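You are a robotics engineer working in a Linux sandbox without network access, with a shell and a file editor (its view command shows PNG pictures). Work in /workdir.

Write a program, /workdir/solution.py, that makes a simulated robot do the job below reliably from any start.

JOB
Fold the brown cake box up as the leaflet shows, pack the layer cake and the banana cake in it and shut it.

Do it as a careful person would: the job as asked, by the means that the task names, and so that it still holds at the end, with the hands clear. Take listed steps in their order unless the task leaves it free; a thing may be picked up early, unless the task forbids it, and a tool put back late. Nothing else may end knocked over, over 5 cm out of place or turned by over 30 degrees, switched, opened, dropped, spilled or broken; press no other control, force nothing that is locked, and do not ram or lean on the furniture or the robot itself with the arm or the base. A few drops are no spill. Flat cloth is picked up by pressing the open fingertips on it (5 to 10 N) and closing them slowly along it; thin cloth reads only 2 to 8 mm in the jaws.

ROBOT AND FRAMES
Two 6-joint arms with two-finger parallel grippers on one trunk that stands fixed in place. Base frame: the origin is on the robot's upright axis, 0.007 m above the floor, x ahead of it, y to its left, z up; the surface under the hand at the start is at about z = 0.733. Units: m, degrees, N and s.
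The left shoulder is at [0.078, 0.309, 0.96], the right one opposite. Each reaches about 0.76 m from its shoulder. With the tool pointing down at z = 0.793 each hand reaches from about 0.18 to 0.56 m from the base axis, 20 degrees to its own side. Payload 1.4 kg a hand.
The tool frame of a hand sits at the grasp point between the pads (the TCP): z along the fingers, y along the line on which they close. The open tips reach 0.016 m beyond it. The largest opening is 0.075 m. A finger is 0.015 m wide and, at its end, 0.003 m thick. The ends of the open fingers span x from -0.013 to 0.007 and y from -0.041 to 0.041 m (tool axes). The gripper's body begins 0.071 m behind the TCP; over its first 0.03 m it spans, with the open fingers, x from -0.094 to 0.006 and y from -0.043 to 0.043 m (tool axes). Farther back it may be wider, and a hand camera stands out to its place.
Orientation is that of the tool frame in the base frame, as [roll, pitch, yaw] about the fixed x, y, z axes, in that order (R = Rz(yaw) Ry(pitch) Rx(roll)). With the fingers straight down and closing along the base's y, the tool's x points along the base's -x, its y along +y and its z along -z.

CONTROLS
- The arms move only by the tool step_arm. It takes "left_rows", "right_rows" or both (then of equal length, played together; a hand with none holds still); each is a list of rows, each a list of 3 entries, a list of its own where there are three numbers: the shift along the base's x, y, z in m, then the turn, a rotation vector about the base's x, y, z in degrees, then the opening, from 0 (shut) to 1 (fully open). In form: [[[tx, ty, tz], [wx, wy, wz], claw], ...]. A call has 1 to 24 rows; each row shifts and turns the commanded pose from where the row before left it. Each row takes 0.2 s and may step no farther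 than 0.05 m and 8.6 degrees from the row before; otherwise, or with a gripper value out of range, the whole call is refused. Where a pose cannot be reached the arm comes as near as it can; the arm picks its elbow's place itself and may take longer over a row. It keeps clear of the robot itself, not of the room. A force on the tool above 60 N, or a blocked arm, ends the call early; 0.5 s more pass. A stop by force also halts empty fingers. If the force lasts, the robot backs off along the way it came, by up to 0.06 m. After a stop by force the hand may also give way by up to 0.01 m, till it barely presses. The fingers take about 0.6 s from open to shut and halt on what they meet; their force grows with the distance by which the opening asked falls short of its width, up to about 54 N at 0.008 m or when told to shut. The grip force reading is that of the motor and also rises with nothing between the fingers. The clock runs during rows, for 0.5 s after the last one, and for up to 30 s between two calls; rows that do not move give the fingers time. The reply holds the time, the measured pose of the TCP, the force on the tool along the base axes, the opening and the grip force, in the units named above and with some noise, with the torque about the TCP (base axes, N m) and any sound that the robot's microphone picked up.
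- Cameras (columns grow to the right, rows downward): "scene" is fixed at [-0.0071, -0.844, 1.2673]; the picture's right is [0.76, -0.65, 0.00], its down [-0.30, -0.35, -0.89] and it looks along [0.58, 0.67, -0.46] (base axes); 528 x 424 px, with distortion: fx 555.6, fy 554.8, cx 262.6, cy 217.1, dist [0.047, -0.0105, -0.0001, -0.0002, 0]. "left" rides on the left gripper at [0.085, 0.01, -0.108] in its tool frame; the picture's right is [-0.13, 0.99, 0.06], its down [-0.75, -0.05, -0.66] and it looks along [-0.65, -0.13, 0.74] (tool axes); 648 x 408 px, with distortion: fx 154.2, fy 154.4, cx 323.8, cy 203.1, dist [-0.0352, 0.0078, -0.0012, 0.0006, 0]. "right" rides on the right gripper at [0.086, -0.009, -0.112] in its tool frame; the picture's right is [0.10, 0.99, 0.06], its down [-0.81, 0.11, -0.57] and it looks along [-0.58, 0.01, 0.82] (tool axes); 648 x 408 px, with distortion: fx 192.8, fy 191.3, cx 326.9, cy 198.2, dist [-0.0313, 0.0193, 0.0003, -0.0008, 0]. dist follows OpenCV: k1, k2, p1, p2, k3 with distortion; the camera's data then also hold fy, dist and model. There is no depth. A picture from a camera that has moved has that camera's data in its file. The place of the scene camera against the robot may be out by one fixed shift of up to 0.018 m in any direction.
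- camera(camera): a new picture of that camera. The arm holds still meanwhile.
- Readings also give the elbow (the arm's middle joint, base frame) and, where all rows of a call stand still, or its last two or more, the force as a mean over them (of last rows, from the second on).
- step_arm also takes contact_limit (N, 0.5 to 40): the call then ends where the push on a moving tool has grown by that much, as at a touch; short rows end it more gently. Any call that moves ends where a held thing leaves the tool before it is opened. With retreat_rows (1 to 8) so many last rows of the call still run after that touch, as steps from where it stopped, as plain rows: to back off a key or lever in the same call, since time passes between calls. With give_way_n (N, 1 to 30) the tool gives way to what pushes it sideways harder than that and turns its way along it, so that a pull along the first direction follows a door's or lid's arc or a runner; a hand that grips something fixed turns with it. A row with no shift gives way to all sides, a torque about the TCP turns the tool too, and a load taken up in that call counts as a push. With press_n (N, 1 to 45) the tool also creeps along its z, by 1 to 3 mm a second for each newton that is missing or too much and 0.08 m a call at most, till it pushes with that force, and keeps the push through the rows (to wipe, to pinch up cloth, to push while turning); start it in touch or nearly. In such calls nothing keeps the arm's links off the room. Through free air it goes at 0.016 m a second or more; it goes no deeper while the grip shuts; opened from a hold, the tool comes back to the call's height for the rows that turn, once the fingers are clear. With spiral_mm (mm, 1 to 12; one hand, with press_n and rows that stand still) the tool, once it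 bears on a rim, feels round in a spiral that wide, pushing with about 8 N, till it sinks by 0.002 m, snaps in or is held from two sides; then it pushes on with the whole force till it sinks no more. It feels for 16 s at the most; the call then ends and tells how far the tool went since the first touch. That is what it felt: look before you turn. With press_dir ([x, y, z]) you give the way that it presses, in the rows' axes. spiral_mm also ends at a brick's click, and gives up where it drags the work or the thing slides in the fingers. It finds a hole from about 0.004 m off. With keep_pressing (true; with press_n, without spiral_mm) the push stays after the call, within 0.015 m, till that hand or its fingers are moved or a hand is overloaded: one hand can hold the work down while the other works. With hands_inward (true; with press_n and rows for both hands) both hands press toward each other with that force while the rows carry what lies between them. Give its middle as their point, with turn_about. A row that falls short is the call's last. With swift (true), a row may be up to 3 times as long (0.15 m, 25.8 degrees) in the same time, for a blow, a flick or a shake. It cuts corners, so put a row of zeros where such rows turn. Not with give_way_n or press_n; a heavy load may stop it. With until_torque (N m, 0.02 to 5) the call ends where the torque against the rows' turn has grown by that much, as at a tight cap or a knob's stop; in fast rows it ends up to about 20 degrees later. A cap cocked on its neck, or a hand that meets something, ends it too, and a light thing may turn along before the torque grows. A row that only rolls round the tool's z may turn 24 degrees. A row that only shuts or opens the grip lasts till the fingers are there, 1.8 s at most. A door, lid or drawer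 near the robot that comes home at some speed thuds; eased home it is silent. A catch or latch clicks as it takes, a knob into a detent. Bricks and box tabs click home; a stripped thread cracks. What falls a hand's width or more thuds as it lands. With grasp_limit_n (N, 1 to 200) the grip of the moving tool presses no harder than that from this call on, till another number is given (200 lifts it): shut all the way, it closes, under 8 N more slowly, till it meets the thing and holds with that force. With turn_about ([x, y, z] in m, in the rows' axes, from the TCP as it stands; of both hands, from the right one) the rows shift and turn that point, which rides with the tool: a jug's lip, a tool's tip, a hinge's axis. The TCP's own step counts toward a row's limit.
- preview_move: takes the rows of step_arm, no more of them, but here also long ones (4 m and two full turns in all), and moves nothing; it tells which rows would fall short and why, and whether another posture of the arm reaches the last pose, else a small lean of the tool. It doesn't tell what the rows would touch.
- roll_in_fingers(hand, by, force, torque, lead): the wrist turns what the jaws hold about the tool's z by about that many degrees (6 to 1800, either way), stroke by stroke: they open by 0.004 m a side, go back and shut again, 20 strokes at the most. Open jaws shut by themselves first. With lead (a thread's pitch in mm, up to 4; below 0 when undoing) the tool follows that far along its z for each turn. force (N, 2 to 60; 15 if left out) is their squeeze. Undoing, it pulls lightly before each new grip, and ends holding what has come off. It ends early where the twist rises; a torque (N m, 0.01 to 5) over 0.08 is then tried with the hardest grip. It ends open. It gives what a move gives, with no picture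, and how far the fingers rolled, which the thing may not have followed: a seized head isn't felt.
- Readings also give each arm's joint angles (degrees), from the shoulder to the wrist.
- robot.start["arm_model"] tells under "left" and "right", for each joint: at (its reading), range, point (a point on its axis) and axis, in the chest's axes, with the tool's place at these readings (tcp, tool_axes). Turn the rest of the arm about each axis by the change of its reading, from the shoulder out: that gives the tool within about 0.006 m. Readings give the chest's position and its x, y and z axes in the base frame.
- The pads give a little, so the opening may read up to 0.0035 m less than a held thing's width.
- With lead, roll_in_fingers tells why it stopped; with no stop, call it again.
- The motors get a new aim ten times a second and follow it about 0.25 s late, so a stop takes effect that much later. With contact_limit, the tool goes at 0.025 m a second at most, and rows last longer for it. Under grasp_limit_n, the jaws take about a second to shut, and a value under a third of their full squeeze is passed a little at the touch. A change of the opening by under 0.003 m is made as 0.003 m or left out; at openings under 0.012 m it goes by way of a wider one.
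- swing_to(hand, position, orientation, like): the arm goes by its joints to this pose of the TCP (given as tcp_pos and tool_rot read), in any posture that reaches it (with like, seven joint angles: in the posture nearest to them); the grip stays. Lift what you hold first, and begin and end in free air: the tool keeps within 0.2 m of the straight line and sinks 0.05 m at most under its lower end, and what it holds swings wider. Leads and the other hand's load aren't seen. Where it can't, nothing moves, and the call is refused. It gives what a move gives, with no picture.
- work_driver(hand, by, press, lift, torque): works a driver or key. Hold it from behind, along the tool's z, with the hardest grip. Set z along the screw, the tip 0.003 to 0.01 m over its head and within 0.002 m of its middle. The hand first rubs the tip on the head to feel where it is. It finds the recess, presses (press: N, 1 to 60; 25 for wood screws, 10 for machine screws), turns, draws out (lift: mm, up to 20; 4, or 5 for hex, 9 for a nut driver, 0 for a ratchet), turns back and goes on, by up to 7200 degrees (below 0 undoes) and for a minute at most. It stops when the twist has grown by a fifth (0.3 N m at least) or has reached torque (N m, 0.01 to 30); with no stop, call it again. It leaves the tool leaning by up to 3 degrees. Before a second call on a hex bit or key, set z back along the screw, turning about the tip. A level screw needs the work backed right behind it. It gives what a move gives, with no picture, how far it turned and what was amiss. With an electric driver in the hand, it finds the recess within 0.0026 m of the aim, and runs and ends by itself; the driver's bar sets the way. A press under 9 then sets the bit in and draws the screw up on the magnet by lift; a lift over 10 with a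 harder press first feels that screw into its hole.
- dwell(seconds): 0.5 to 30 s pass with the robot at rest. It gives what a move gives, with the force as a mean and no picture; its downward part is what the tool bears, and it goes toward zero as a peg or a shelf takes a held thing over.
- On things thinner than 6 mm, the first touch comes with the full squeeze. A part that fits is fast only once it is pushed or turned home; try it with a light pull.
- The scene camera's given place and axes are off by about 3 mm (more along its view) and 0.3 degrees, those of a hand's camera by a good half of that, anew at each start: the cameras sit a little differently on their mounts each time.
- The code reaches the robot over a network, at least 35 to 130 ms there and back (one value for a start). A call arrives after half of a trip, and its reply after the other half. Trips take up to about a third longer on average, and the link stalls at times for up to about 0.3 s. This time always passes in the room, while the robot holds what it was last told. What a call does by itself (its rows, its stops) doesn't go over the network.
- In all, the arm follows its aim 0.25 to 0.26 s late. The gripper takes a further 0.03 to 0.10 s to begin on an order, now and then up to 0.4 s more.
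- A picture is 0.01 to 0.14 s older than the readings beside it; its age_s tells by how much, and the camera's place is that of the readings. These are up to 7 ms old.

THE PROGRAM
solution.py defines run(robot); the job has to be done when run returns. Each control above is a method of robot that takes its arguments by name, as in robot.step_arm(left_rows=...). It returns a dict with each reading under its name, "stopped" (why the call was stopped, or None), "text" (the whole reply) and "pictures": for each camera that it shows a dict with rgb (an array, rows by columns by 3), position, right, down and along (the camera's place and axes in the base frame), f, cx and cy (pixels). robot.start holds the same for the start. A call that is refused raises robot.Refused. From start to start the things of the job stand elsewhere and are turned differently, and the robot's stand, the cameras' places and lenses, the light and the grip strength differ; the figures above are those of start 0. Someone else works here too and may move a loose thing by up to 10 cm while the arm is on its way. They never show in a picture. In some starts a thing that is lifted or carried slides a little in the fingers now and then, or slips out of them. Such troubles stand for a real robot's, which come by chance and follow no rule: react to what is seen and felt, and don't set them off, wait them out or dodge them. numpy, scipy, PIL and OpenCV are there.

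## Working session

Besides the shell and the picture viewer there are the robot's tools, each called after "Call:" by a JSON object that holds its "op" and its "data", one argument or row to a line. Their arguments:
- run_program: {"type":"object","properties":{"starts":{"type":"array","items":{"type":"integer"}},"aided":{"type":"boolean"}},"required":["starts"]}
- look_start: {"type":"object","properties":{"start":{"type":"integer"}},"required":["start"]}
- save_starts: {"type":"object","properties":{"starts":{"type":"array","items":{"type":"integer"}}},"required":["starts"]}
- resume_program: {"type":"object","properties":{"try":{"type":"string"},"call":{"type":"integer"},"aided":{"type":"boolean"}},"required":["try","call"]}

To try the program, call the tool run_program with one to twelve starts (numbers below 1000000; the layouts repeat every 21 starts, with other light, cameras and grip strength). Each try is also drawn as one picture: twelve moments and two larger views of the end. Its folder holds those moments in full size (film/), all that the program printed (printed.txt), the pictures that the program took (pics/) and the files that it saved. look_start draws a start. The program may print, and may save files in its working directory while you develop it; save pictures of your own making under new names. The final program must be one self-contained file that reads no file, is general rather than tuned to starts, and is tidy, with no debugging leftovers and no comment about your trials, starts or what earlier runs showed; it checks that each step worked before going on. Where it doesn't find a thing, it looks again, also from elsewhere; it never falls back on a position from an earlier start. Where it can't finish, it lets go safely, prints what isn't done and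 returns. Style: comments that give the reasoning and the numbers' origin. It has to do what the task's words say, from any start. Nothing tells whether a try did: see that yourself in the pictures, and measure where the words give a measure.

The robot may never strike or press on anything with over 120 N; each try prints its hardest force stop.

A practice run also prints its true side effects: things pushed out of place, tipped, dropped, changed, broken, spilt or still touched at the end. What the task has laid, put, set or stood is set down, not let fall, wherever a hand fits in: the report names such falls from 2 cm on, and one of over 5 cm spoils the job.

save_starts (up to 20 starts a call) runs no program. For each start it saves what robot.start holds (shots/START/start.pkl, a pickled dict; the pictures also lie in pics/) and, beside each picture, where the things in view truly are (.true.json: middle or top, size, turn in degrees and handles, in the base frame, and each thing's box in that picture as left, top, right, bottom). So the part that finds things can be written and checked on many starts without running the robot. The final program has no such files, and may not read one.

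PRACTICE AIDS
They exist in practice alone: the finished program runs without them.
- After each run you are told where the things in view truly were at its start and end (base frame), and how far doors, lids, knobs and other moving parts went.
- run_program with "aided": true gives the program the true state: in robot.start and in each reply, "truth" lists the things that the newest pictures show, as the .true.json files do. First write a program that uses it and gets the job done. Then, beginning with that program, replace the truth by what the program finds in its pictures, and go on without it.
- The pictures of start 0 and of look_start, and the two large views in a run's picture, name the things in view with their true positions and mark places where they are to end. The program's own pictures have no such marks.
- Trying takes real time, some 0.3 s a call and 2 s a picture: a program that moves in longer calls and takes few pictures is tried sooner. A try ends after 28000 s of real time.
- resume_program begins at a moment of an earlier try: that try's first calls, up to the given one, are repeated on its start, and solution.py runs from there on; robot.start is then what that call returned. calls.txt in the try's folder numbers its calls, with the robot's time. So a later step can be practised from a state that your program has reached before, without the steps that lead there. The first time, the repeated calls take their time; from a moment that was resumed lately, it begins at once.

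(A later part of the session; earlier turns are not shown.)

Call:
{"op": "run_program", "data": {
  "starts": [0,1,2,3,4,6],
  "aided": true
}}

```text
start 0: the program ran to its end; ended at 460 s after 299 calls; force stops 0; side effects: order banana cake broken; picture: runs/047_start0/film.png
truly, at the start (base frame, m): brown cake box middle [0.466, -0.208, 0.734], turned -168.0 degrees; layer cake middle [0.714, 0.145, 0.75], turned 99.0 degrees; brown cake box inside top [0.466, -0.21, 0.736], turned -168.0 degrees; banana cake middle [0.474, 0.204, 0.75], turned 91.0 degrees; brown cake box right side middle [0.35, -0.232, 0.734], turned to 0.0 degrees (shut 90.0, open 0.0); brown cake box right front ear middle [0.329, -0.127, 0.734], turned to -0.0 degrees (shut 90.0, open 0.0); brown cake box right back ear middle [0.372, -0.338, 0.734], turned to 0.0 degrees (shut 90.0, open 0.0); brown cake box front wall middle [0.444, -0.102, 0.734], turned to -0.0 degrees (shut 90.0, open 0.0); brown cake box wall top middle [0.438, -0.073, 0.734], turned to -0.0 degrees (shut 90.0, open 0.0); brown cake box back wall middle [0.488, -0.315, 0.734], turned to -0.0 degrees (shut 90.0, open 0.0); brown cake box inner wall middle [0.432, -0.044, 0.734], turned to -0.0 degrees (shut 90.0, open 0.0); brown cake box right lid wing middle [0.404, -0.44, 0.734], turned to 0.0 degrees (shut 90.0, open 0.0); brown cake box left side middle [0.582, -0.185, 0.734], turned to 0.0 degrees (shut 90.0, open 0.0); brown cake box lid middle [0.509, -0.415, 0.734], turned to 0.0 degrees (shut 90.0, open 0.0); brown cake box left front ear middle [0.56, -0.079, 0.734], turned to -0.0 degrees (shut 90.0, open 0.0); brown cake box left back ear middle [0.603, -0.29, 0.734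], turned to 0.0 degrees (shut 90.0, open 0.0)
truly, at the end (base frame, m): brown cake box middle [0.254, -0.181, 0.068], turned -33.0 degrees; layer cake middle [0.62, 0.137, 0.75], turned 169.0 degrees; brown cake box inside top [0.253, -0.182, 0.067], turned -33.0 degrees; banana cake middle [0.6, 0.24, 0.75], turned -7.0 degrees
truly, parts that move: brown cake box right side turns from 90 (shut) to 0 (open) degrees: 0 at the start, 0 to 146.6 on the way, 85.8 at the end; brown cake box right front ear turns from 90 (shut) to 0 (open) degrees: -0 at the start, -27.9 to -0 on the way, -12.9 at the end; brown cake box right back ear turns from 90 (shut) to 0 (open) degrees: 0 at the start, -27.9 to 0 on the way, -13 at the end; brown cake box front wall turns from 90 (shut) to 0 (open) degrees: -0 at the start, -0 to 0.2 on the way, 0 at the end; brown cake box wall top turns from 90 (shut) to 0 (open) degrees: -0 at the start, -0 to -0 on the way, -0 at the end; brown cake box back wall turns from 90 (shut) to 0 (open) degrees: -0 at the start, -0.5 to 0.1 on the way, -0 at the end; brown cake box inner wall turns from 90 (shut) to 0 (open) degrees: -0 at the start, -0 to -0 on the way, 0 at the end; brown cake box right lid wing turns from 90 (shut) to 0 (open) degrees: 0 at the start, 0 to 0 on the way, 0 at the end
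Stopped, because the box does not look as it should. Not done: fold up the sides, fold in the ears, roll and lock the front wall, fold the wings and the flap, raise the back wall and the lid, pack the layer cake, pack the banana cake, shut the box

start 1: the program ran to its end; ended at 380 s after 260 calls; force stops 0; side effects: none; picture: runs/047_start1/film.png
truly, at the start (base frame, m): brown cake box middle [0.454, -0.124, 0.749], turned -154.0 degrees; layer cake middle [0.576, 0.234, 0.764], turned 128.0 degrees; brown cake box inside top [0.455, -0.125, 0.751], turned -154.0 degrees; banana cake middle [0.528, 0.094, 0.764], turned 178.0 degrees; brown cake box right front ear middle [0.301, -0.08, 0.749], turned to -0.0 degrees (shut 90.0, open 0.0); brown cake box right side middle [0.348, -0.176, 0.749], turned to 0.0 degrees (shut 90.0, open 0.0); brown cake box front wall middle [0.407, -0.027, 0.749], turned to -0.0 degrees (shut 90.0, open 0.0); brown cake box wall top middle [0.393, 0.0, 0.749], turned to -0.0 degrees (shut 90.0, open 0.0); brown cake box inner wall middle [0.38, 0.026, 0.749], turned to -0.0 degrees (shut 90.0, open 0.0); brown cake box right back ear middle [0.396, -0.272, 0.749], turned to 0.0 degrees (shut 90.0, open 0.0); brown cake box back wall middle [0.502, -0.221, 0.749], turned to -0.0 degrees (shut 90.0, open 0.0); brown cake box left front ear middle [0.513, 0.025, 0.749], turned to -0.0 degrees (shut 90.0, open 0.0); brown cake box left side middle [0.56, -0.072, 0.749], turned to 0.0 degrees (shut 90.0, open 0.0); brown cake box right lid wing middle [0.453, -0.364, 0.749], turned to 0.0 degrees (shut 90.0, open 0.0); brown cake box left back ear middle [0.608, -0.168, 0.749], turned to 0.0 degrees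 (shut 90.0, open 0.0); brown cake box lid middle [0.548, -0.313, 0.749], turned to 0.0 degrees (shut 90.0, open 0.0)
truly, at the end (base frame, m): brown cake box middle [0.446, -0.136, 0.749], turned -156.0 degrees; layer cake middle [0.601, 0.187, 0.764], turned 168.0 degrees; brown cake box inside top [0.447, -0.138, 0.751], turned -156.0 degrees; banana cake middle [0.603, 0.293, 0.764], turned 180.0 degrees; brown cake box right lid wing middle [0.436, -0.376, 0.749], turned to 1.0 degrees (shut 90.0, open 0.0); brown cake box right back ear middle [0.384, -0.282, 0.758], turned to 0.2 degrees (shut 90.0, open 0.0); brown cake box lid middle [0.533, -0.329, 0.749], turned to 0.0 degrees (shut 90.0, open 0.0); brown cake box right side middle [0.34, -0.184, 0.758], turned to 19.4 degrees (shut 90.0, open 0.0); brown cake box back wall middle [0.49, -0.235, 0.749], turned to -0.0 degrees (shut 90.0, open 0.0); brown cake box lid flap middle [0.573, -0.418, 0.749], turned to 0.0 degrees (shut 90.0, open 0.0); brown cake box inner wall middle [0.377, 0.017, 0.749], turned to -0.0 degrees (shut 90.0, open 0.0); brown cake box right front ear middle [0.295, -0.086, 0.758], turned to 0.3 degrees (shut 90.0, open 0.0); brown cake box left lid wing middle [0.632, -0.287, 0.749], turned to 0.0 degrees (shut 90.0, open 0.0); brown cake box wall top middle [0.389, -0.01, 0.749], turned to -0.0 degrees (shut 90.0, open 0.0); brown cake box left back ear middle [0.598, -0.186, 0.749], turned to 0.0 degrees (shut 90.0, open 0.0); brown cake box left front ear middle [0.509, 0.01, 0.749], turned to 0.0 degrees (shut 90.0, open 0.0)
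truly, parts that move: brown cake box right front ear turns from 90 (shut) to 0 (open) degrees: -0 at the start, -0 to 0.3 on the way, 0.3 at the end; brown cake box right side turns from 90 (shut) to 0 (open) degrees: 0 at the start, 0 to 63.3 on the way, 19.4 at the end; brown cake box front wall turns from 90 (shut) to 0 (open) degrees: -0 at the start, -0 to 0.7 on the way, 0.1 at the end; brown cake box wall top turns from 90 (shut) to 0 (open) degrees: -0 at the start, -0 to -0 on the way, -0 at the end; brown cake box inner wall turns from 90 (shut) to 0 (open) degrees: -0 at the start, -0 to -0 on the way, -0 at the end; brown cake box right back ear turns from 90 (shut) to 0 (open) degrees: 0 at the start, 0 to 0.2 on the way, 0.2 at the end; brown cake box back wall turns from 90 (shut) to 0 (open) degrees: -0 at the start, -0 to 2.5 on the way, -0 at the end; brown cake box left front ear turns from 90 (shut) to 0 (open) degrees: -0 at the start, -0 to -0 on the way, 0 at the end
Stopped, because the near side does not stay up. Not done: fold up the sides, fold in the ears, roll and lock the front wall, fold the wings and the flap, raise the back wall and the lid, pack the layer cake, pack the banana cake, shut the box

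start 2: the program ran to its end; ended at 378 s after 266 calls; force stops 0; side effects: none; picture: runs/047_start2/film.png
truly, at the start (base frame, m): brown cake box middle [0.519, -0.135, 0.742], turned 161.0 degrees; layer cake middle [0.713, 0.225, 0.757], turned -137.0 degrees; brown cake box inside top [0.518, -0.137, 0.744], turned 161.0 degrees; banana cake middle [0.48, 0.166, 0.757], turned -134.0 degrees; brown cake box lid flap middle [0.417, -0.428, 0.742], turned to 0.0 degrees (shut 90.0, open 0.0); brown cake box right lid wing middle [0.347, -0.302, 0.742], turned to 0.0 degrees (shut 90.0, open 0.0); brown cake box lid middle [0.449, -0.335, 0.742], turned to 0.0 degrees (shut 90.0, open 0.0); brown cake box right back ear middle [0.372, -0.198, 0.742], turned to 0.0 degrees (shut 90.0, open 0.0); brown cake box left lid wing middle [0.55, -0.373, 0.742], turned to 0.0 degrees (shut 90.0, open 0.0); brown cake box back wall middle [0.483, -0.237, 0.742], turned to -0.0 degrees (shut 90.0, open 0.0)
truly, at the end (base frame, m): brown cake box middle [0.472, -0.146, 0.743], turned 165.0 degrees; layer cake middle [0.635, 0.122, 0.757], turned 153.0 degrees; brown cake box inside top [0.472, -0.148, 0.744], turned 165.0 degrees; banana cake middle [0.593, 0.248, 0.757], turned 175.0 degrees; brown cake box lid flap middle [0.39, -0.445, 0.743], turned to 0.0 degrees (shut 90.0, open 0.0); brown cake box right lid wing middle [0.312, -0.325, 0.743], turned to 0.0 degrees (shut 90.0, open 0.0); brown cake box lid middle [0.416, -0.35, 0.742], turned to 0.0 degrees (shut 90.0, open 0.0); brown cake box right back ear middle [0.33, -0.219, 0.743], turned to 0.0 degrees (shut 90.0, open 0.0); brown cake box left lid wing middle [0.519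, -0.382, 0.743], turned to 0.0 degrees (shut 90.0, open 0.0); brown cake box back wall middle [0.444, -0.251, 0.743], turned to -0.0 degrees (shut 90.0, open 0.0); brown cake box left back ear middle [0.558, -0.282, 0.743], turned to 0.0 degrees (shut 90.0, open 0.0); brown cake box right side middle [0.359, -0.115, 0.743], turned to 1.0 degrees (shut 90.0, open 0.0); brown cake box right front ear middle [0.387, -0.011, 0.743], turned to -0.0 degrees (shut 90.0, open 0.0); brown cake box left side middle [0.586, -0.178, 0.743], turned to 0.0 degrees (shut 90.0, open 0.0); brown cake box inner wall middle [0.517, 0.015, 0.743], turned to -0.0 degrees (shut 90.0, open 0.0); brown cake box wall top middle [0.509, -0.013, 0.743], turned to -0.0 degrees (shut 90.0, open 0.0)
truly, parts that move: brown cake box lid flap turns from 90 (shut) to 0 (open) degrees: 0 at the start, 0 to 0 on the way, 0 at the end; brown cake box right lid wing turns from 90 (shut) to 0 (open) degrees: 0 at the start, 0 to 0 on the way, 0 at the end; brown cake box lid turns from 90 (shut) to 0 (open) degrees: 0 at the start, 0 to 0 on the way, 0 at the end; brown cake box right back ear turns from 90 (shut) to 0 (open) degrees: 0 at the start, 0 to 0 on the way, 0 at the end; brown cake box left lid wing turns from 90 (shut) to 0 (open) degrees: 0 at the start, 0 to 0 on the way, 0 at the end; brown cake box back wall turns from 90 (shut) to 0 (open) degrees: -0 at the start, -0 to -0 on the way, -0 at the end; brown cake box left back ear turns from 90 (shut) to 0 (open) degrees: 0 at the start, 0 to 0 on the way, 0 at the end; brown cake box right side turns from 90 (shut) to 0 (open) degrees: -0 at the start, -0 to 2.9 on the way, 1 at the end
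Stopped, because the near side does not stay up. Not done: fold up the sides, fold in the ears, roll and lock the front wall, fold the wings and the flap, raise the back wall and the lid, pack the layer cake, pack the banana cake, shut the box

start 3: the program ran to its end; ended at 388 s after 262 calls; force stops 0; side effects: order box left side is still touched; picture: runs/047_start3/film.png
truly, at the start (base frame, m): brown cake box middle [0.466, -0.052, 0.744], turned -165.0 degrees; layer cake middle [0.653, 0.106, 0.759], turned -157.0 degrees; brown cake box inside top [0.467, -0.054, 0.746], turned -165.0 degrees; banana cake middle [0.521, 0.329, 0.759], turned -137.0 degrees; brown cake box right lid wing middle [0.419, -0.288, 0.744], turned to 0.0 degrees (shut 90.0, open 0.0); brown cake box right back ear middle [0.381, -0.187, 0.744], turned to 0.0 degrees (shut 90.0, open 0.0); brown cake box lid flap middle [0.548, -0.351, 0.744], turned to 0.0 degrees (shut 90.0, open 0.0); brown cake box lid middle [0.522, -0.256, 0.744], turned to 0.0 degrees (shut 90.0, open 0.0); brown cake box back wall middle [0.495, -0.157, 0.744], turned to -0.0 degrees (shut 90.0, open 0.0); brown cake box right side middle [0.352, -0.083, 0.744], turned to 0.0 degrees (shut 90.0, open 0.0); brown cake box left lid wing middle [0.626, -0.231, 0.744], turned to 0.0 degrees (shut 90.0, open 0.0)
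truly, at the end (base frame, m): brown cake box middle [0.143, -0.203, 0.107], turned -45.0 degrees; layer cake middle [0.597, 0.17, 0.759], turned 147.0 degrees; brown cake box inside top [0.141, -0.203, 0.106], turned -45.0 degrees; banana cake middle [0.588, 0.302, 0.759], turned -180.0 degrees
truly, parts that move: brown cake box right lid wing turns from 90 (shut) to 0 (open) degrees: 0 at the start, 0 to 0 on the way, 0 at the end; brown cake box right back ear turns from 90 (shut) to 0 (open) degrees: 0 at the start, -21 to 0 on the way, -9 at the end; brown cake box lid flap turns from 90 (shut) to 0 (open) degrees: 0 at the start, 0 to 0 on the way, 0 at the end; brown cake box lid turns from 90 (shut) to 0 (open) degrees: 0 at the start, -0.1 to 0.1 on the way, 0 at the end; brown cake box back wall turns from 90 (shut) to 0 (open) degrees: -0 at the start, -0.4 to 0.1 on the way, -0 at the end; brown cake box right side turns from 90 (shut) to 0 (open) degrees: 0 at the start, 0 to 143.7 on the way, 84.1 at the end; brown cake box left lid wing turns from 90 (shut) to 0 (open) degrees: 0 at the start, 0 to 0.1 on the way, 0.1 at the end; brown cake box left back ear turns from 90 (shut) to 0 (open) degrees: 0 at the start, -15.7 to 0.1 on the way, -6 at the end
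Stopped, because the box does not look as it should. Not done: fold up the sides, fold in the ears, roll and lock the front wall, fold the wings and the flap, raise the back wall and the lid, pack the layer cake, pack the banana cake, shut the box

start 4: the program ran to its end; ended at 1401 s after 905 calls; force stops 0; side effects: none; picture: runs/047_start4/film.png
truly, at the start (base frame, m): brown cake box middle [0.497, -0.177, 0.749], turned 174.0 degrees; layer cake middle [0.594, 0.111, 0.763], turned -118.0 degrees; brown cake box inside top [0.497, -0.178, 0.75], turned 174.0 degrees; banana cake middle [0.424, 0.081, 0.763], turned 56.0 degrees; brown cake box right side middle [0.38, -0.165, 0.749], turned to 0.0 degrees (shut 90.0, open 0.0); brown cake box right back ear middle [0.369, -0.272, 0.749], turned to 0.0 degrees (shut 90.0, open 0.0); brown cake box right front ear middle [0.39, -0.058, 0.749], turned to -0.0 degrees (shut 90.0, open 0.0); brown cake box back wall middle [0.487, -0.284, 0.749], turned to -0.0 degrees (shut 90.0, open 0.0); brown cake box right lid wing middle [0.369, -0.38, 0.749], turned to 0.0 degrees (shut 90.0, open 0.0); brown cake box front wall middle [0.508, -0.069, 0.749], turned to -0.0 degrees (shut 90.0, open 0.0); brown cake box wall top middle [0.511, -0.039, 0.749], turned to -0.0 degrees (shut 90.0, open 0.0); brown cake box lid middle [0.477, -0.387, 0.749], turned to 0.0 degrees (shut 90.0, open 0.0); brown cake box inner wall middle [0.514, -0.01, 0.749], turned to -0.0 degrees (shut 90.0, open 0.0); brown cake box left side middle [0.615, -0.188, 0.749], turned to 0.0 degrees (shut 90.0, open 0.0); brown cake box left back ear middle [0.604, -0.295, 0.749], turned to 0.0 degrees (shut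 90.0, open 0.0); brown cake box left front ear middle [0.625, -0.081, 0.749], turned to -0.0 degrees (shut 90.0, open 0.0)
truly, at the end (base frame, m): brown cake box middle [0.463, 0.063, 0.749], turned 175.0 degrees; layer cake middle [0.454, 0.031, 0.766], turned 179.0 degrees; brown cake box inside top [0.463, 0.062, 0.75], turned 175.0 degrees; banana cake middle [0.46, 0.09, 0.766], turned -4.0 degrees; brown cake box lid flap middle [0.441, -0.195, 0.846], turned to 83.6 degrees (shut 90.0, open 0.0); brown cake box wall top middle [0.47, 0.142, 0.802], turned to 91.1 degrees (shut 90.0, open 0.0); brown cake box front wall middle [0.47, 0.145, 0.775], turned to 89.5 degrees (shut 90.0, open 0.0); brown cake box inner wall middle [0.469, 0.138, 0.776], turned to 88.1 degrees (shut 90.0, open 0.0); brown cake box right side middle [0.372, 0.071, 0.775], turned to 89.7 degrees (shut 90.0, open 0.0); brown cake box right lid wing middle [0.361, -0.123, 0.808], turned to 92.9 degrees (shut 90.0, open 0.0); brown cake box lid middle [0.446, -0.137, 0.788], turned to 27.2 degrees (shut 90.0, open 0.0); brown cake box left lid wing middle [0.53, -0.138, 0.808], turned to 97.1 degrees (shut 90.0, open 0.0); brown cake box right back ear middle [0.394, -0.009, 0.775], turned to 90.0 degrees (shut 90.0, open 0.0); brown cake box left side middle [0.554, 0.055, 0.775], turned to 89.6 degrees (shut 90.0, open 0.0); brown cake box back wall middle [0.454, -0.044, 0.75], turned to 2.1 degrees (shut 90.0, open 0.0); brown cake box left back ear middle [0.518, -0.02, 0.775], turned to 89.2 degrees (shut 90.0, open 0.0)
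truly, parts that move: brown cake box right side turns from 90 (shut) to 0 (open) degrees: 0 at the start, 0 to 147.6 on the way, 89.7 at the end; brown cake box right back ear turns from 90 (shut) to 0 (open) degrees: 0 at the start, -31.4 to 153.1 on the way, 90 at the end; brown cake box right front ear turns from 90 (shut) to 0 (open) degrees: -0 at the start, -31.5 to 148.5 on the way, 89.6 at the end; brown cake box back wall turns from 90 (shut) to 0 (open) degrees: -0 at the start, -0.9 to 90.5 on the way, 2.1 at the end; brown cake box right lid wing turns from 90 (shut) to 0 (open) degrees: 0 at the start, 0 to 156 on the way, 92.9 at the end; brown cake box front wall turns from 90 (shut) to 0 (open) degrees: -0 at the start, -3.8 to 90.6 on the way, 89.5 at the end; brown cake box wall top turns from 90 (shut) to 0 (open) degrees: -0 at the start, -0.1 to 98.2 on the way, 91.1 at the end; brown cake box lid turns from 90 (shut) to 0 (open) degrees: 0 at the start, -0.7 to 76.6 on the way, 27.2 at the end
Stopped, because the box does not look as it should. Not done: shut the box

start 6: the program ran to its end; ended at 435 s after 250 calls; force stops 0; side effects: none; picture: runs/047_start6/film.png
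truly, at the start (base frame, m): brown cake box middle [0.479, -0.088, 0.739], turned -129.0 degrees; layer cake middle [0.589, 0.227, 0.754], turned 149.0 degrees; brown cake box inside top [0.48, -0.089, 0.741], turned -129.0 degrees; banana cake middle [0.517, 0.452, 0.754], turned -24.0 degrees; brown cake box right back ear middle [0.487, -0.247, 0.739], turned to 0.0 degrees (shut 90.0, open 0.0); brown cake box right lid wing middle [0.577, -0.307, 0.739], turned to 0.0 degrees (shut 90.0, open 0.0); brown cake box right side middle [0.404, -0.179, 0.739], turned to 0.0 degrees (shut 90.0, open 0.0); brown cake box right front ear middle [0.321, -0.111, 0.739], turned to -0.0 degrees (shut 90.0, open 0.0); brown cake box back wall middle [0.562, -0.157, 0.739], turned to -0.0 degrees (shut 90.0, open 0.0); brown cake box lid middle [0.642, -0.222, 0.739], turned to 0.0 degrees (shut 90.0, open 0.0)
truly, at the end (base frame, m): brown cake box middle [0.479, -0.088, 0.739], turned -129.0 degrees; layer cake middle [0.601, 0.133, 0.754], turned 162.0 degrees; brown cake box inside top [0.48, -0.089, 0.741], turned -129.0 degrees; banana cake middle [0.517, 0.452, 0.754], turned -24.0 degrees; brown cake box right back ear middle [0.487, -0.247, 0.739], turned to 0.0 degrees (shut 90.0, open 0.0); brown cake box right side middle [0.404, -0.179, 0.739], turned to 0.0 degrees (shut 90.0, open 0.0); brown cake box right lid wing middle [0.577, -0.307, 0.739], turned to 0.0 degrees (shut 90.0, open 0.0); brown cake box right front ear middle [0.321, -0.111, 0.739], turned to -0.0 degrees (shut 90.0, open 0.0); brown cake box left front ear middle [0.47, 0.071, 0.739], turned to -0.0 degrees (shut 90.0, open 0.0); brown cake box inner wall middle [0.349, 0.018,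 0.739], turned to -0.0 degrees (shut 90.0, open 0.0); brown cake box wall top middle [0.372, 0.0, 0.739], turned to -0.0 degrees (shut 90.0, open 0.0); brown cake box back wall middle [0.562, -0.157, 0.739], turned to -0.0 degrees (shut 90.0, open 0.0); brown cake box front wall middle [0.395, -0.019, 0.739], turned to -0.0 degrees (shut 90.0, open 0.0); brown cake box lid middle [0.642, -0.222, 0.739], turned to 0.0 degrees (shut 90.0, open 0.0); brown cake box left side middle [0.554, 0.003, 0.739], turned to 0.0 degrees (shut 90.0, open 0.0)
truly, parts that move: brown cake box right back ear turns from 90 (shut) to 0 (open) degrees: 0 at the start, 0 to 0 on the way, 0 at the end; brown cake box right lid wing turns from 90 (shut) to 0 (open) degrees: 0 at the start, 0 to 0 on the way, 0 at the end; brown cake box right side turns from 90 (shut) to 0 (open) degrees: 0 at the start, 0 to 0 on the way, 0 at the end; brown cake box right front ear turns from 90 (shut) to 0 (open) degrees: -0 at the start, -0 to -0 on the way, -0 at the end; brown cake box back wall turns from 90 (shut) to 0 (open) degrees: -0 at the start, -0 to -0 on the way, -0 at the end; brown cake box lid turns from 90 (shut) to 0 (open) degrees: 0 at the start, 0 to 0 on the way, 0 at the end; brown cake box front wall turns from 90 (shut) to 0 (open) degrees: -0 at the start, -0 to -0 on the way, -0 at the end; brown cake box wall top turns from 90 (shut) to 0 (open) degrees: -0 at the start, -0 to -0 on the way, -0 at the end
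Stopped, because the cakes do not stay out of the way. Not done: make room for folding, fold up the sides, fold in the ears, roll and lock the front wall, fold the wings and the flap, raise the back wall and the lid, pack the layer cake, pack the banana cake, shut the box
```

```bash
cd /workdir; python3 dev/s.py 047
```

```text
== 047_start0 cal80 -3,-1,4,-1 carr:lay620,137,750,0 {66 heard: crack} carr:ban600,240,750,0 s15 s25 U66 P84 P87 s13 s21 U63 <230 68,92 1,2,0 fbe~-3> {237 stopped in row 7 (right hand): the arm was blocked (hand on something outside); the commanded pose is now P77 <245 68,95 4,2,0 fbe~-6> {254 stopped in row 7 (right hand): the arm was blocked (hand on something outside); the commanded pose is now P83 <262 68,92 2,3,0 ffe~-2> {271 stopped in row 7 (right hand): the arm was blocked (hand on something outside); the commanded pose is now P86 {277 heard: thud} <279 FAIL 36,6,29,46,7,24,12 89,19,-146 fs~88 ffe~-2 fbe~-13> <282 FAIL 0,21,1,22,21,22,23 87,17,-143 fs~88 ffe~-2 fbe~-13> <285 FAIL 4,1,1,4,14,5,9 87,17,-143 fs~88 ffe~-2 fbe~-13> <288 FAIL 1,6,0,18,20,15,24 87,17,-143 fs~88 ffe~-2 fbe~-13> | ['#1'] ns87 nfe-13 nbe-13 fs78 ffe-23 fbe-23
== 047_start1 cal91 -1,2,0,0 <39 no ban> carr:lay601,187,764,0 <66 no ban> carr:ban603,293,764,0 s16 s27 <118 97,89 10,10,0 ns~8 nbe~-3> s12 s20 <145 97,94 5,7,-1 ns~4 nfe~5> s31 <159 86,95 11,12,-1 ns~8 nfe~7> s13 s20 <187 94,95 5,6,0 ns~4 nfe~5> s26 <201 96,94 11,11,0 ns~3> s13 s20 <228 94,94 8,9,0 ns~3 nfe~9> s11 s19 | ['#1'] ns19
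== 047_start2 cal79 2,0,1,0 carr:lay635,122,757,0 carr:ban593,248,757,0 s- s- s- s- s- s- s- s- s3 s- s- s- | ['#1'] ns3
== 047_start3 cal79 5,4,1,0 carr:lay597,170,759,0 carr:ban588,302,759,0 s16 s26 U64 P85 s18 s28 U66 {218 stopped in row 7 (right hand): the arm was blocked (hand on something outside); the commanded pose is now P79 <226 68,90 2,0,0> {235 stopped in row 7 (right hand): the arm was blocked (hand on something outside); the commanded pose is now P84 <243 FAIL 21,0,31,58,0,60,0 179,2,178 fs~88 fbe~-2> {244 heard: thud} <246 FAIL 0,0,0,7,0,3,0 230,49,-136 fs~88 fbe~-2> <249 FAIL 0,0,0,25,0,23,0 230,49,-136 fs~88 fbe~-2> <252 FAIL 0,0,0,0,10,0,10 230,49,-136 fs~88 fbe~-2> | ['#1'] ns85 nfe-9 nbe-9 fs72 ffe-6 fbe-6
== 047_start4 cal84 2,0,-2,0 carr:lay600,160,763,0 carr:ban597,295,763,0 s12 s23 U62 P84 P88 s15 s24 U66 {251 stopped in row 7 (right hand): the arm was blocked (hand on something outside); the commanded pose is now P75 {266 stopped in row 7 (right hand): the arm was blocked (hand on something outside); the commanded pose is now P82 {281 right hand out of reach, : row 5 (row 5: the arm would meet the robot's body; short by 0.012 m and 3.0 de P87 <308 71,87 -2,-2,0> {329 right hand out of reach, : row 2 (row 2: the arm would meet the robot's body; short by 0.009 m and 0.0 de s85 s- s4 s85 roll:ffe=90 TO=77 IN=102 click s5 s18 s26 U66 P97 s15 s28 <600 95,95 -5,0,0> U63 P93 s17 s26 U66 lift:LI=-1 FL=66 <716 67,93 -2,0,0 BA~40> <719 71,94 -1,2,0> {736 left hand out of reach, : row 1 (row 1: the arm can't take that pose from this posture; short by 0.0 m an carr:BA=41 lay451,-21,766,0 <744 68,92 1,3,0> carr:ban451,42,766,0 <769 71,94 0,2,0> <772 63,95 0,2,0> tuck:BA=87 LI=67 box454,19,749,0 ban452,47,766,0 <831 68,79 0,-24,0 BA~114 LI~37 FL~70> tuck:BA=0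 LI=30 nw=100 FL=99 box471,142,749,-5 lay462,105,766,0 ban468,168,766,0 <886 FAIL 36,62,35,35,59,47,64 -12,30,0 BA~90 LI~90 FL~90> <889 FAIL 48,51,36,50,47,36,51 -12,30,0 BA~90 LI~90 FL~90> <892 FAIL 53,55,51,53,53,51,51 -12,30,0 BA~90 LI~90 FL~90> <895 FAIL 58,52,56,59,64,60,55 -12,30,0 BA~90 LI~90 FL~90> | ['#8'] ns88 nfe92 nbe90 fs87 ffe90 fbe90 FR91 TO91 IN88 fw97 nw93 FL84 LI27 BA4
== 047_start6 cal95 -1,-2,0,0 <39 no ban> <41 no ban> <44 no ban> carr:lay603,132,754,0 <67 no lay> <67 no ban> <69 no ban> <72 no ban> <74 no ban> carr: <96 no lay> <96 no ban> <98 no ban> <101 no ban> carr: <123 no lay> <123 no ban> <125 no ban> <128 no ban> carr: <153 no lay> <153 no ban> <155 no ban> <158 no ban> carr:lay608,130,754,0 <184 no lay> <184 no ban> <186 no ban> <189 no ban> carr:lay603,132,754,0 <215 no lay> <215 no ban> <217 no ban> <220 no ban> carr: | ['#0']
```

```bash
cd /workdir; ls; wc -l src/*; cat src/e_rig.py
```

```text
dev
pics
runs
shots
solution.py
src
start0
  107 src/a_geometry.py
  103 src/b_arms.py
   71 src/c_blank.py
  401 src/d_vision.py
  251 src/e_rig.py
  360 src/f_fold.py
  163 src/g_cakes.py
  157 src/h_lid.py
   34 src/i_run.py
 1647 total


# ---------------------------------------------------------------- moving

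# The joints are springs, so a push is made by ordering a hand beyond its goal. All three figures come from comparing
# orders, readings and pictures under load.
STIFFNESS = np.array([80e3, 80e3, 80e3, 10e3, 10e3, 10e3])  # N mm a radian
FRICTION = np.array([0.08, 0.27, 0.14, 0.13, 0.13, 0.13])  # degrees by which a joint comes to rest behind its order
FLEX = 0.15  # the links give by this share of the joints' give, unseen by the motors
CLEAR = 75  # travelling height of a hand's lowest point; the walls stand 55 high


class Upset(Failed):
    """A move was stopped or missed its hold. The step may be tried again after a new look."""


def tries(count, what):
    """Numbers the tries at something, and gives up after the last."""
    yield from range(count)
    raise Failed(what)


@contextmanager
def attempt(*hands):
    """Frees the hands if the moves within are upset."""
    try:
        yield
    except Upset:
        for hand in hands:
            hand.let_go()


class Hand:
    """One arm, steered by where its tool truly is and by the push that it should exert at its point of contact."""

    def __init__(self, rig, name):
        self.rig, self.name = rig, name
        self.command = self.goal = read_pose(name, rig.reply)
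        self.gap, self.push, self.contact = JAWS, NONE, TIP
        self.ordered, self.lead = read_joints(name, rig.reply), np.zeros(6)

    @property
    def width(self):
        return 1000 * self.rig.reply[self.name + "_grip_width"]

    @property
    def tool(self):
        q = read_joints(self.name, self.rig.reply)
        return self.rig.belief.correction(self.name, q, slack=-FLEX * self.give(q, self.push)) @ read_pose(self.name, self.rig.reply)

    @property
    def miss(self):
        return apply(self.goal, self.contact) - apply(self.tool, self.contact)

    def levers(self, q):
        """How far the point of contact moves for a radian of each joint."""
        T, points, axes = chain(self.name, q)
        return np.cross(axes, apply(T, self.contact) - points)

    def give(self, q, push):
        return np.degrees(self.levers(q) @ push / STIFFNESS)

    def needed(self, limit):
        """The push that would take up most of what a loaded fingertip now misses its goal by."""
        J = self.levers(read_joints(self.name, self.rig.reply))
        push = self.push + 0.8 * np.linalg.solve(J.T @ (J / STIFFNESS[:, None]) + 0.7 * np.eye(3), self.miss)
        return push * min(1, limit / (norm(push) + 1e-9))

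    def joints_for(self, T):
        q = solve(self.name, T)
        for _ in range(2):
            q = solve(self.name, inv(self.rig.belief.correction(self.name, q)) @ T)
        return q

    def room(self, *poses):
        return min(room(self.joints_for(T)) for T in poses)

    def way_round(self, poses_for):
        """The jaws are alike, so each grip can be made two ways round (1 or -1). Gives the one that suits the joints."""
        return max((1, -1), key=lambda way: self.room(*poses_for(way)))

    def order(self, T, push):
        q = self.joints_for(T)
        if (q != np.clip(q, LOW, HIGH)).any():  # at a joint's stop the tilt gives way, not the fingertip's place
            tilted = chain(self.name, np.clip(q, LOW, HIGH))[0][:3, :3]
            q = solve(self.name, placed(tilted, apply(chain(self.name, q)[0], self.contact), self.contact))
        q = q + self.give(q, push)
        self.lead, self.ordered = np.clip(self.lead + 2 * (q - self.ordered), -FRICTION, FRICTION), q
        return chain(self.name, np.clip(q + self.lead, LOW, HIGH))[0]

    def rebase(self):
        """In free air, takes the measured pose for the ordered one, which cancels the arm's sag."""
        self.command = chain(self.name, solve(self.name, read_pose(self.name, self.rig.reply)) + self.lead)[0]

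    def move(self, path=None, gap=None, push=None, speed=150, **options):
        """Goes through poses, openings and pushes. Each is a list of waypoints, one value, or None to keep it."""
        legs = max(len(value) if isinstance(value, list) else 1 for value in (path, gap, push))
        lists = [value if isinstance(value, list) else [now if value is None else value] * legs
                 for value, now in ((path, self.goal), (gap, self.gap), (push, self.push))]
        steps = []
        for T, opening, force in zip(*lists):
            rows = max(1, norm((T - self.goal)[:3, 3]) / (0.2 * speed), norm(force - self.push) / 2.5,
                       norm(turn_between(self.goal, T)) / min(7.5, 0.08 * speed))
            steps += [(blend(self.goal, T, t), self.gap + t * (opening - self.gap), self.push + t * (force - self.push))
                      for t in np.linspace(0, 1, int(np.ceil(rows)) + 1)[1:]]
            self.goal, self.gap, self.push = T, opening, force
        self.play(steps, options)

    def rows_for(self, steps):
        """As many of the steps as fit in a call, as rows, and the step that each row belongs to."""
        rows, owners = [], []
        for i, (T, gap, push) in enumerate(steps):
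            order = self.order(T, push)
            stride, turn = (order - self.command)[:3, 3], turn_between(self.command, order)
            parts = 1 + int(max(norm(stride) / 49, norm(turn) / 8.5))
            if len(rows) + parts > 24:
                break
            rows += [[(stride / parts / 1000).tolist(), (turn / parts).tolist(), float(np.clip(gap / JAWS, 0, 1))]] * parts
            owners += [i] * parts
            self.command = order
        return rows, owners

    def play(self, steps, options):
        overloads = 0
        while steps:
            rows, owners = self.rows_for(steps)
            self.rig.take(self.rig.robot.step_arm(**{self.name + "_rows": rows}, **options))
            reply, done = self.rig.reply, owners[-1] + 1
            if reply["stopped"]:
                # A stop drops the orders of both hands, so the other one has to take up its push again.
                for hand in self.rig.hands:
                    hand.command = read_pose(hand.name, reply)
                other = self.rig.other(self)
                if other.push.any() and "left the tool" in reply["stopped"]:
                    other.move()
                # A card that turns in the jaws counts as having left them, which is harmless. One overload is
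                # met with less push, as the joints' friction counts toward the limit.
                if "left the tool" not in reply["stopped"]:
                    overloads += 1
                    if overloads > 1 or not self.push.any():
                        raise Upset(f"the {self.name} hand was stopped")
                    steps, self.push = [(T, gap, 0.7 * push) for T, gap, push in steps], 0.7 * self.push
                row = re.search(r"row (\d+)", reply["stopped"])
                done = owners[min(int(row[1]), len(owners)) - 1 if row else -1]
            short = re.search(r"short by ([\d.]+) m", reply["text"])
            if short and float(short[1]) > 0.015:
                raise Upset(f"the {self.name} hand fell short")
            steps = steps[done:]

    def settle(self, within=1.0):
        """Repeats the order till the hand, in free air, is where it should be."""
        for _ in range(3):
            if norm(self.miss) > within:
                self.rebase()
                self.move()

    def raised(self, T, height):
        """The pose lifted until the whole hand is at least so high above the table."""
        lowest = apply(T, np.vstack(hand_shapes(JAWS) + [CAMERA_LUMP]))[:, 2].min()
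        return shift(0, 0, max(0, self.rig.belief.place[2] + height - lowest)) @ T

    def travel(self, T, gap=None, height=CLEAR):
        """Goes up, across and down, each in a call of its own so that no corner is cut."""
        if self.push.any():
            self.move(push=NONE)
        self.contact = TIP
        A, B = self.raised(self.goal, height), self.raised(T, height)
        if A[2, 3] > self.goal[2, 3] + 1:
            self.move(A)
        self.rebase()
        # Across by the joints, so that the wrist turns the way that its stops allow.
        a, b = solve(self.name, A), solve(self.name, B)
        way = [self.raised(chain(self.name, q)[0], height) for q in np.linspace(a, b, int(np.abs(b - a).max() / 20) + 2)[1:-1]]
        self.move(way + [B], gap, speed=200)
        if B[2, 3] > T[2, 3]:
            self.settle(3)
            self.move(T, speed=120)

    def overlook(self, point, R, height=120):
        """Opens the hand above a point, or as near as the arm gets, so that its camera sees what lies around it."""
        T = pose(R, (*point[:2], self.rig.belief.place[2] + height))
        easy = unit((point - foot(self.name)) * (1, 1, 0)) * 330 + foot(self.name)
        poses = [shift(*(easy - point)[:2] * t, 0) @ T for t in np.linspace(0, 1, 21)]
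        self.travel(next((P for P in poses if self.room(P) > 3), poses[-1]), JAWS)

    def facing(self, point, yaw=0, pitch=0, roll=0):
        """Tool axes with the fingers down and the camera looking along the arm toward a point, or turned from there."""
        return rot(EZ, bearing(*(point - foot(self.name))[:2])) @ rot(EY, pitch) @ rot(EX, roll) @ rot(EZ, yaw) @ DOWN

    def rest(self, height=CLEAR):
        """Stands aside, with the camera turned toward the work."""
        side = SIDE[self.name]
        self.travel(pose(rot(EZ, -30 * side) @ DOWN, (320, 380 * side - 40, self.rig.belief.place[2] + 170)), JAWS, height)

    def let_go(self):
        """Drops all push, opens a little and draws the fingers back, from wherever the hand has got to."""
        self.goal, self.push = self.tool, NONE
        self.move(gap=min(JAWS, self.width + 14), grasp_limit_n=200)
        self.move(shift(0, 0, 15) @ self.goal @ shift(0, 0, -35), speed=80)


class Rig:
    """The robot, its latest readings and the belief about the scene."""

    def __init__(self, robot):
        self.robot, self.reply, self.belief, self.heard = robot, robot.start, Belief(), ""
        self.belief.place[2] = TABLE_Z
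        self.cakes, self.views = {}, []
        self.hands = self.left, self.right = Hand(self, "left"), Hand(self, "right")

    def other(self, hand):
        return self.right if hand is self.left else self.left

    def take(self, reply):
        self.reply = reply
        self.heard += str(reply.get("heard") or "")

    def dwell(self, seconds):
        self.take(self.robot.dwell(seconds=seconds))

    def view(self, name):
        return View(name, self.robot.camera(camera=name)["pictures"][name], self.reply)

    def at(self, fingers, closing, point, at=TIP):
        """The tool pose with its point `at` on a point of the box; the two directions are in the box's frame too."""
        return self.belief.box @ placed(aim(fingers, closing), np.asarray(point, float), at)

    def track(self, views):
        """Fits the box to pictures, the first of which must agree. Failing that, allows for its having been moved."""
        moved = self.belief
        for turn in range(3):
            if turn == 2:
                moved = Belief(self.belief.x, self.belief.cov)
                moved.place[:] = self.belief.jostled(50).fitted(views, WIDE)[0].place
            fit, shares = moved.jostled(10).fitted(views[:1] if turn == 1 else views)
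            if shares[0] > FITS:
                self.belief = fit
                return True
        return False

    def look(self, hand, u=0, v=0, R=None):
        """Measures the box from above its point (u, v), or else from elsewhere. Gives the creases' angles."""
        for du, dv, height in ((0, 0, 120), (0, 0, 190), (-50, 60, 170), (30, -60, 150)):
            point = apply(self.belief.box, (u + du, v + dv, 0))
            with attempt(hand):
                hand.overlook(point, hand.facing(point) if R is None else R, height)
            self.views = [self.view(hand.name), self.view("scene")]
            if self.track(self.views):
                return self.belief.folds
            R = None
        raise Failed("the box does not look as it should")
```

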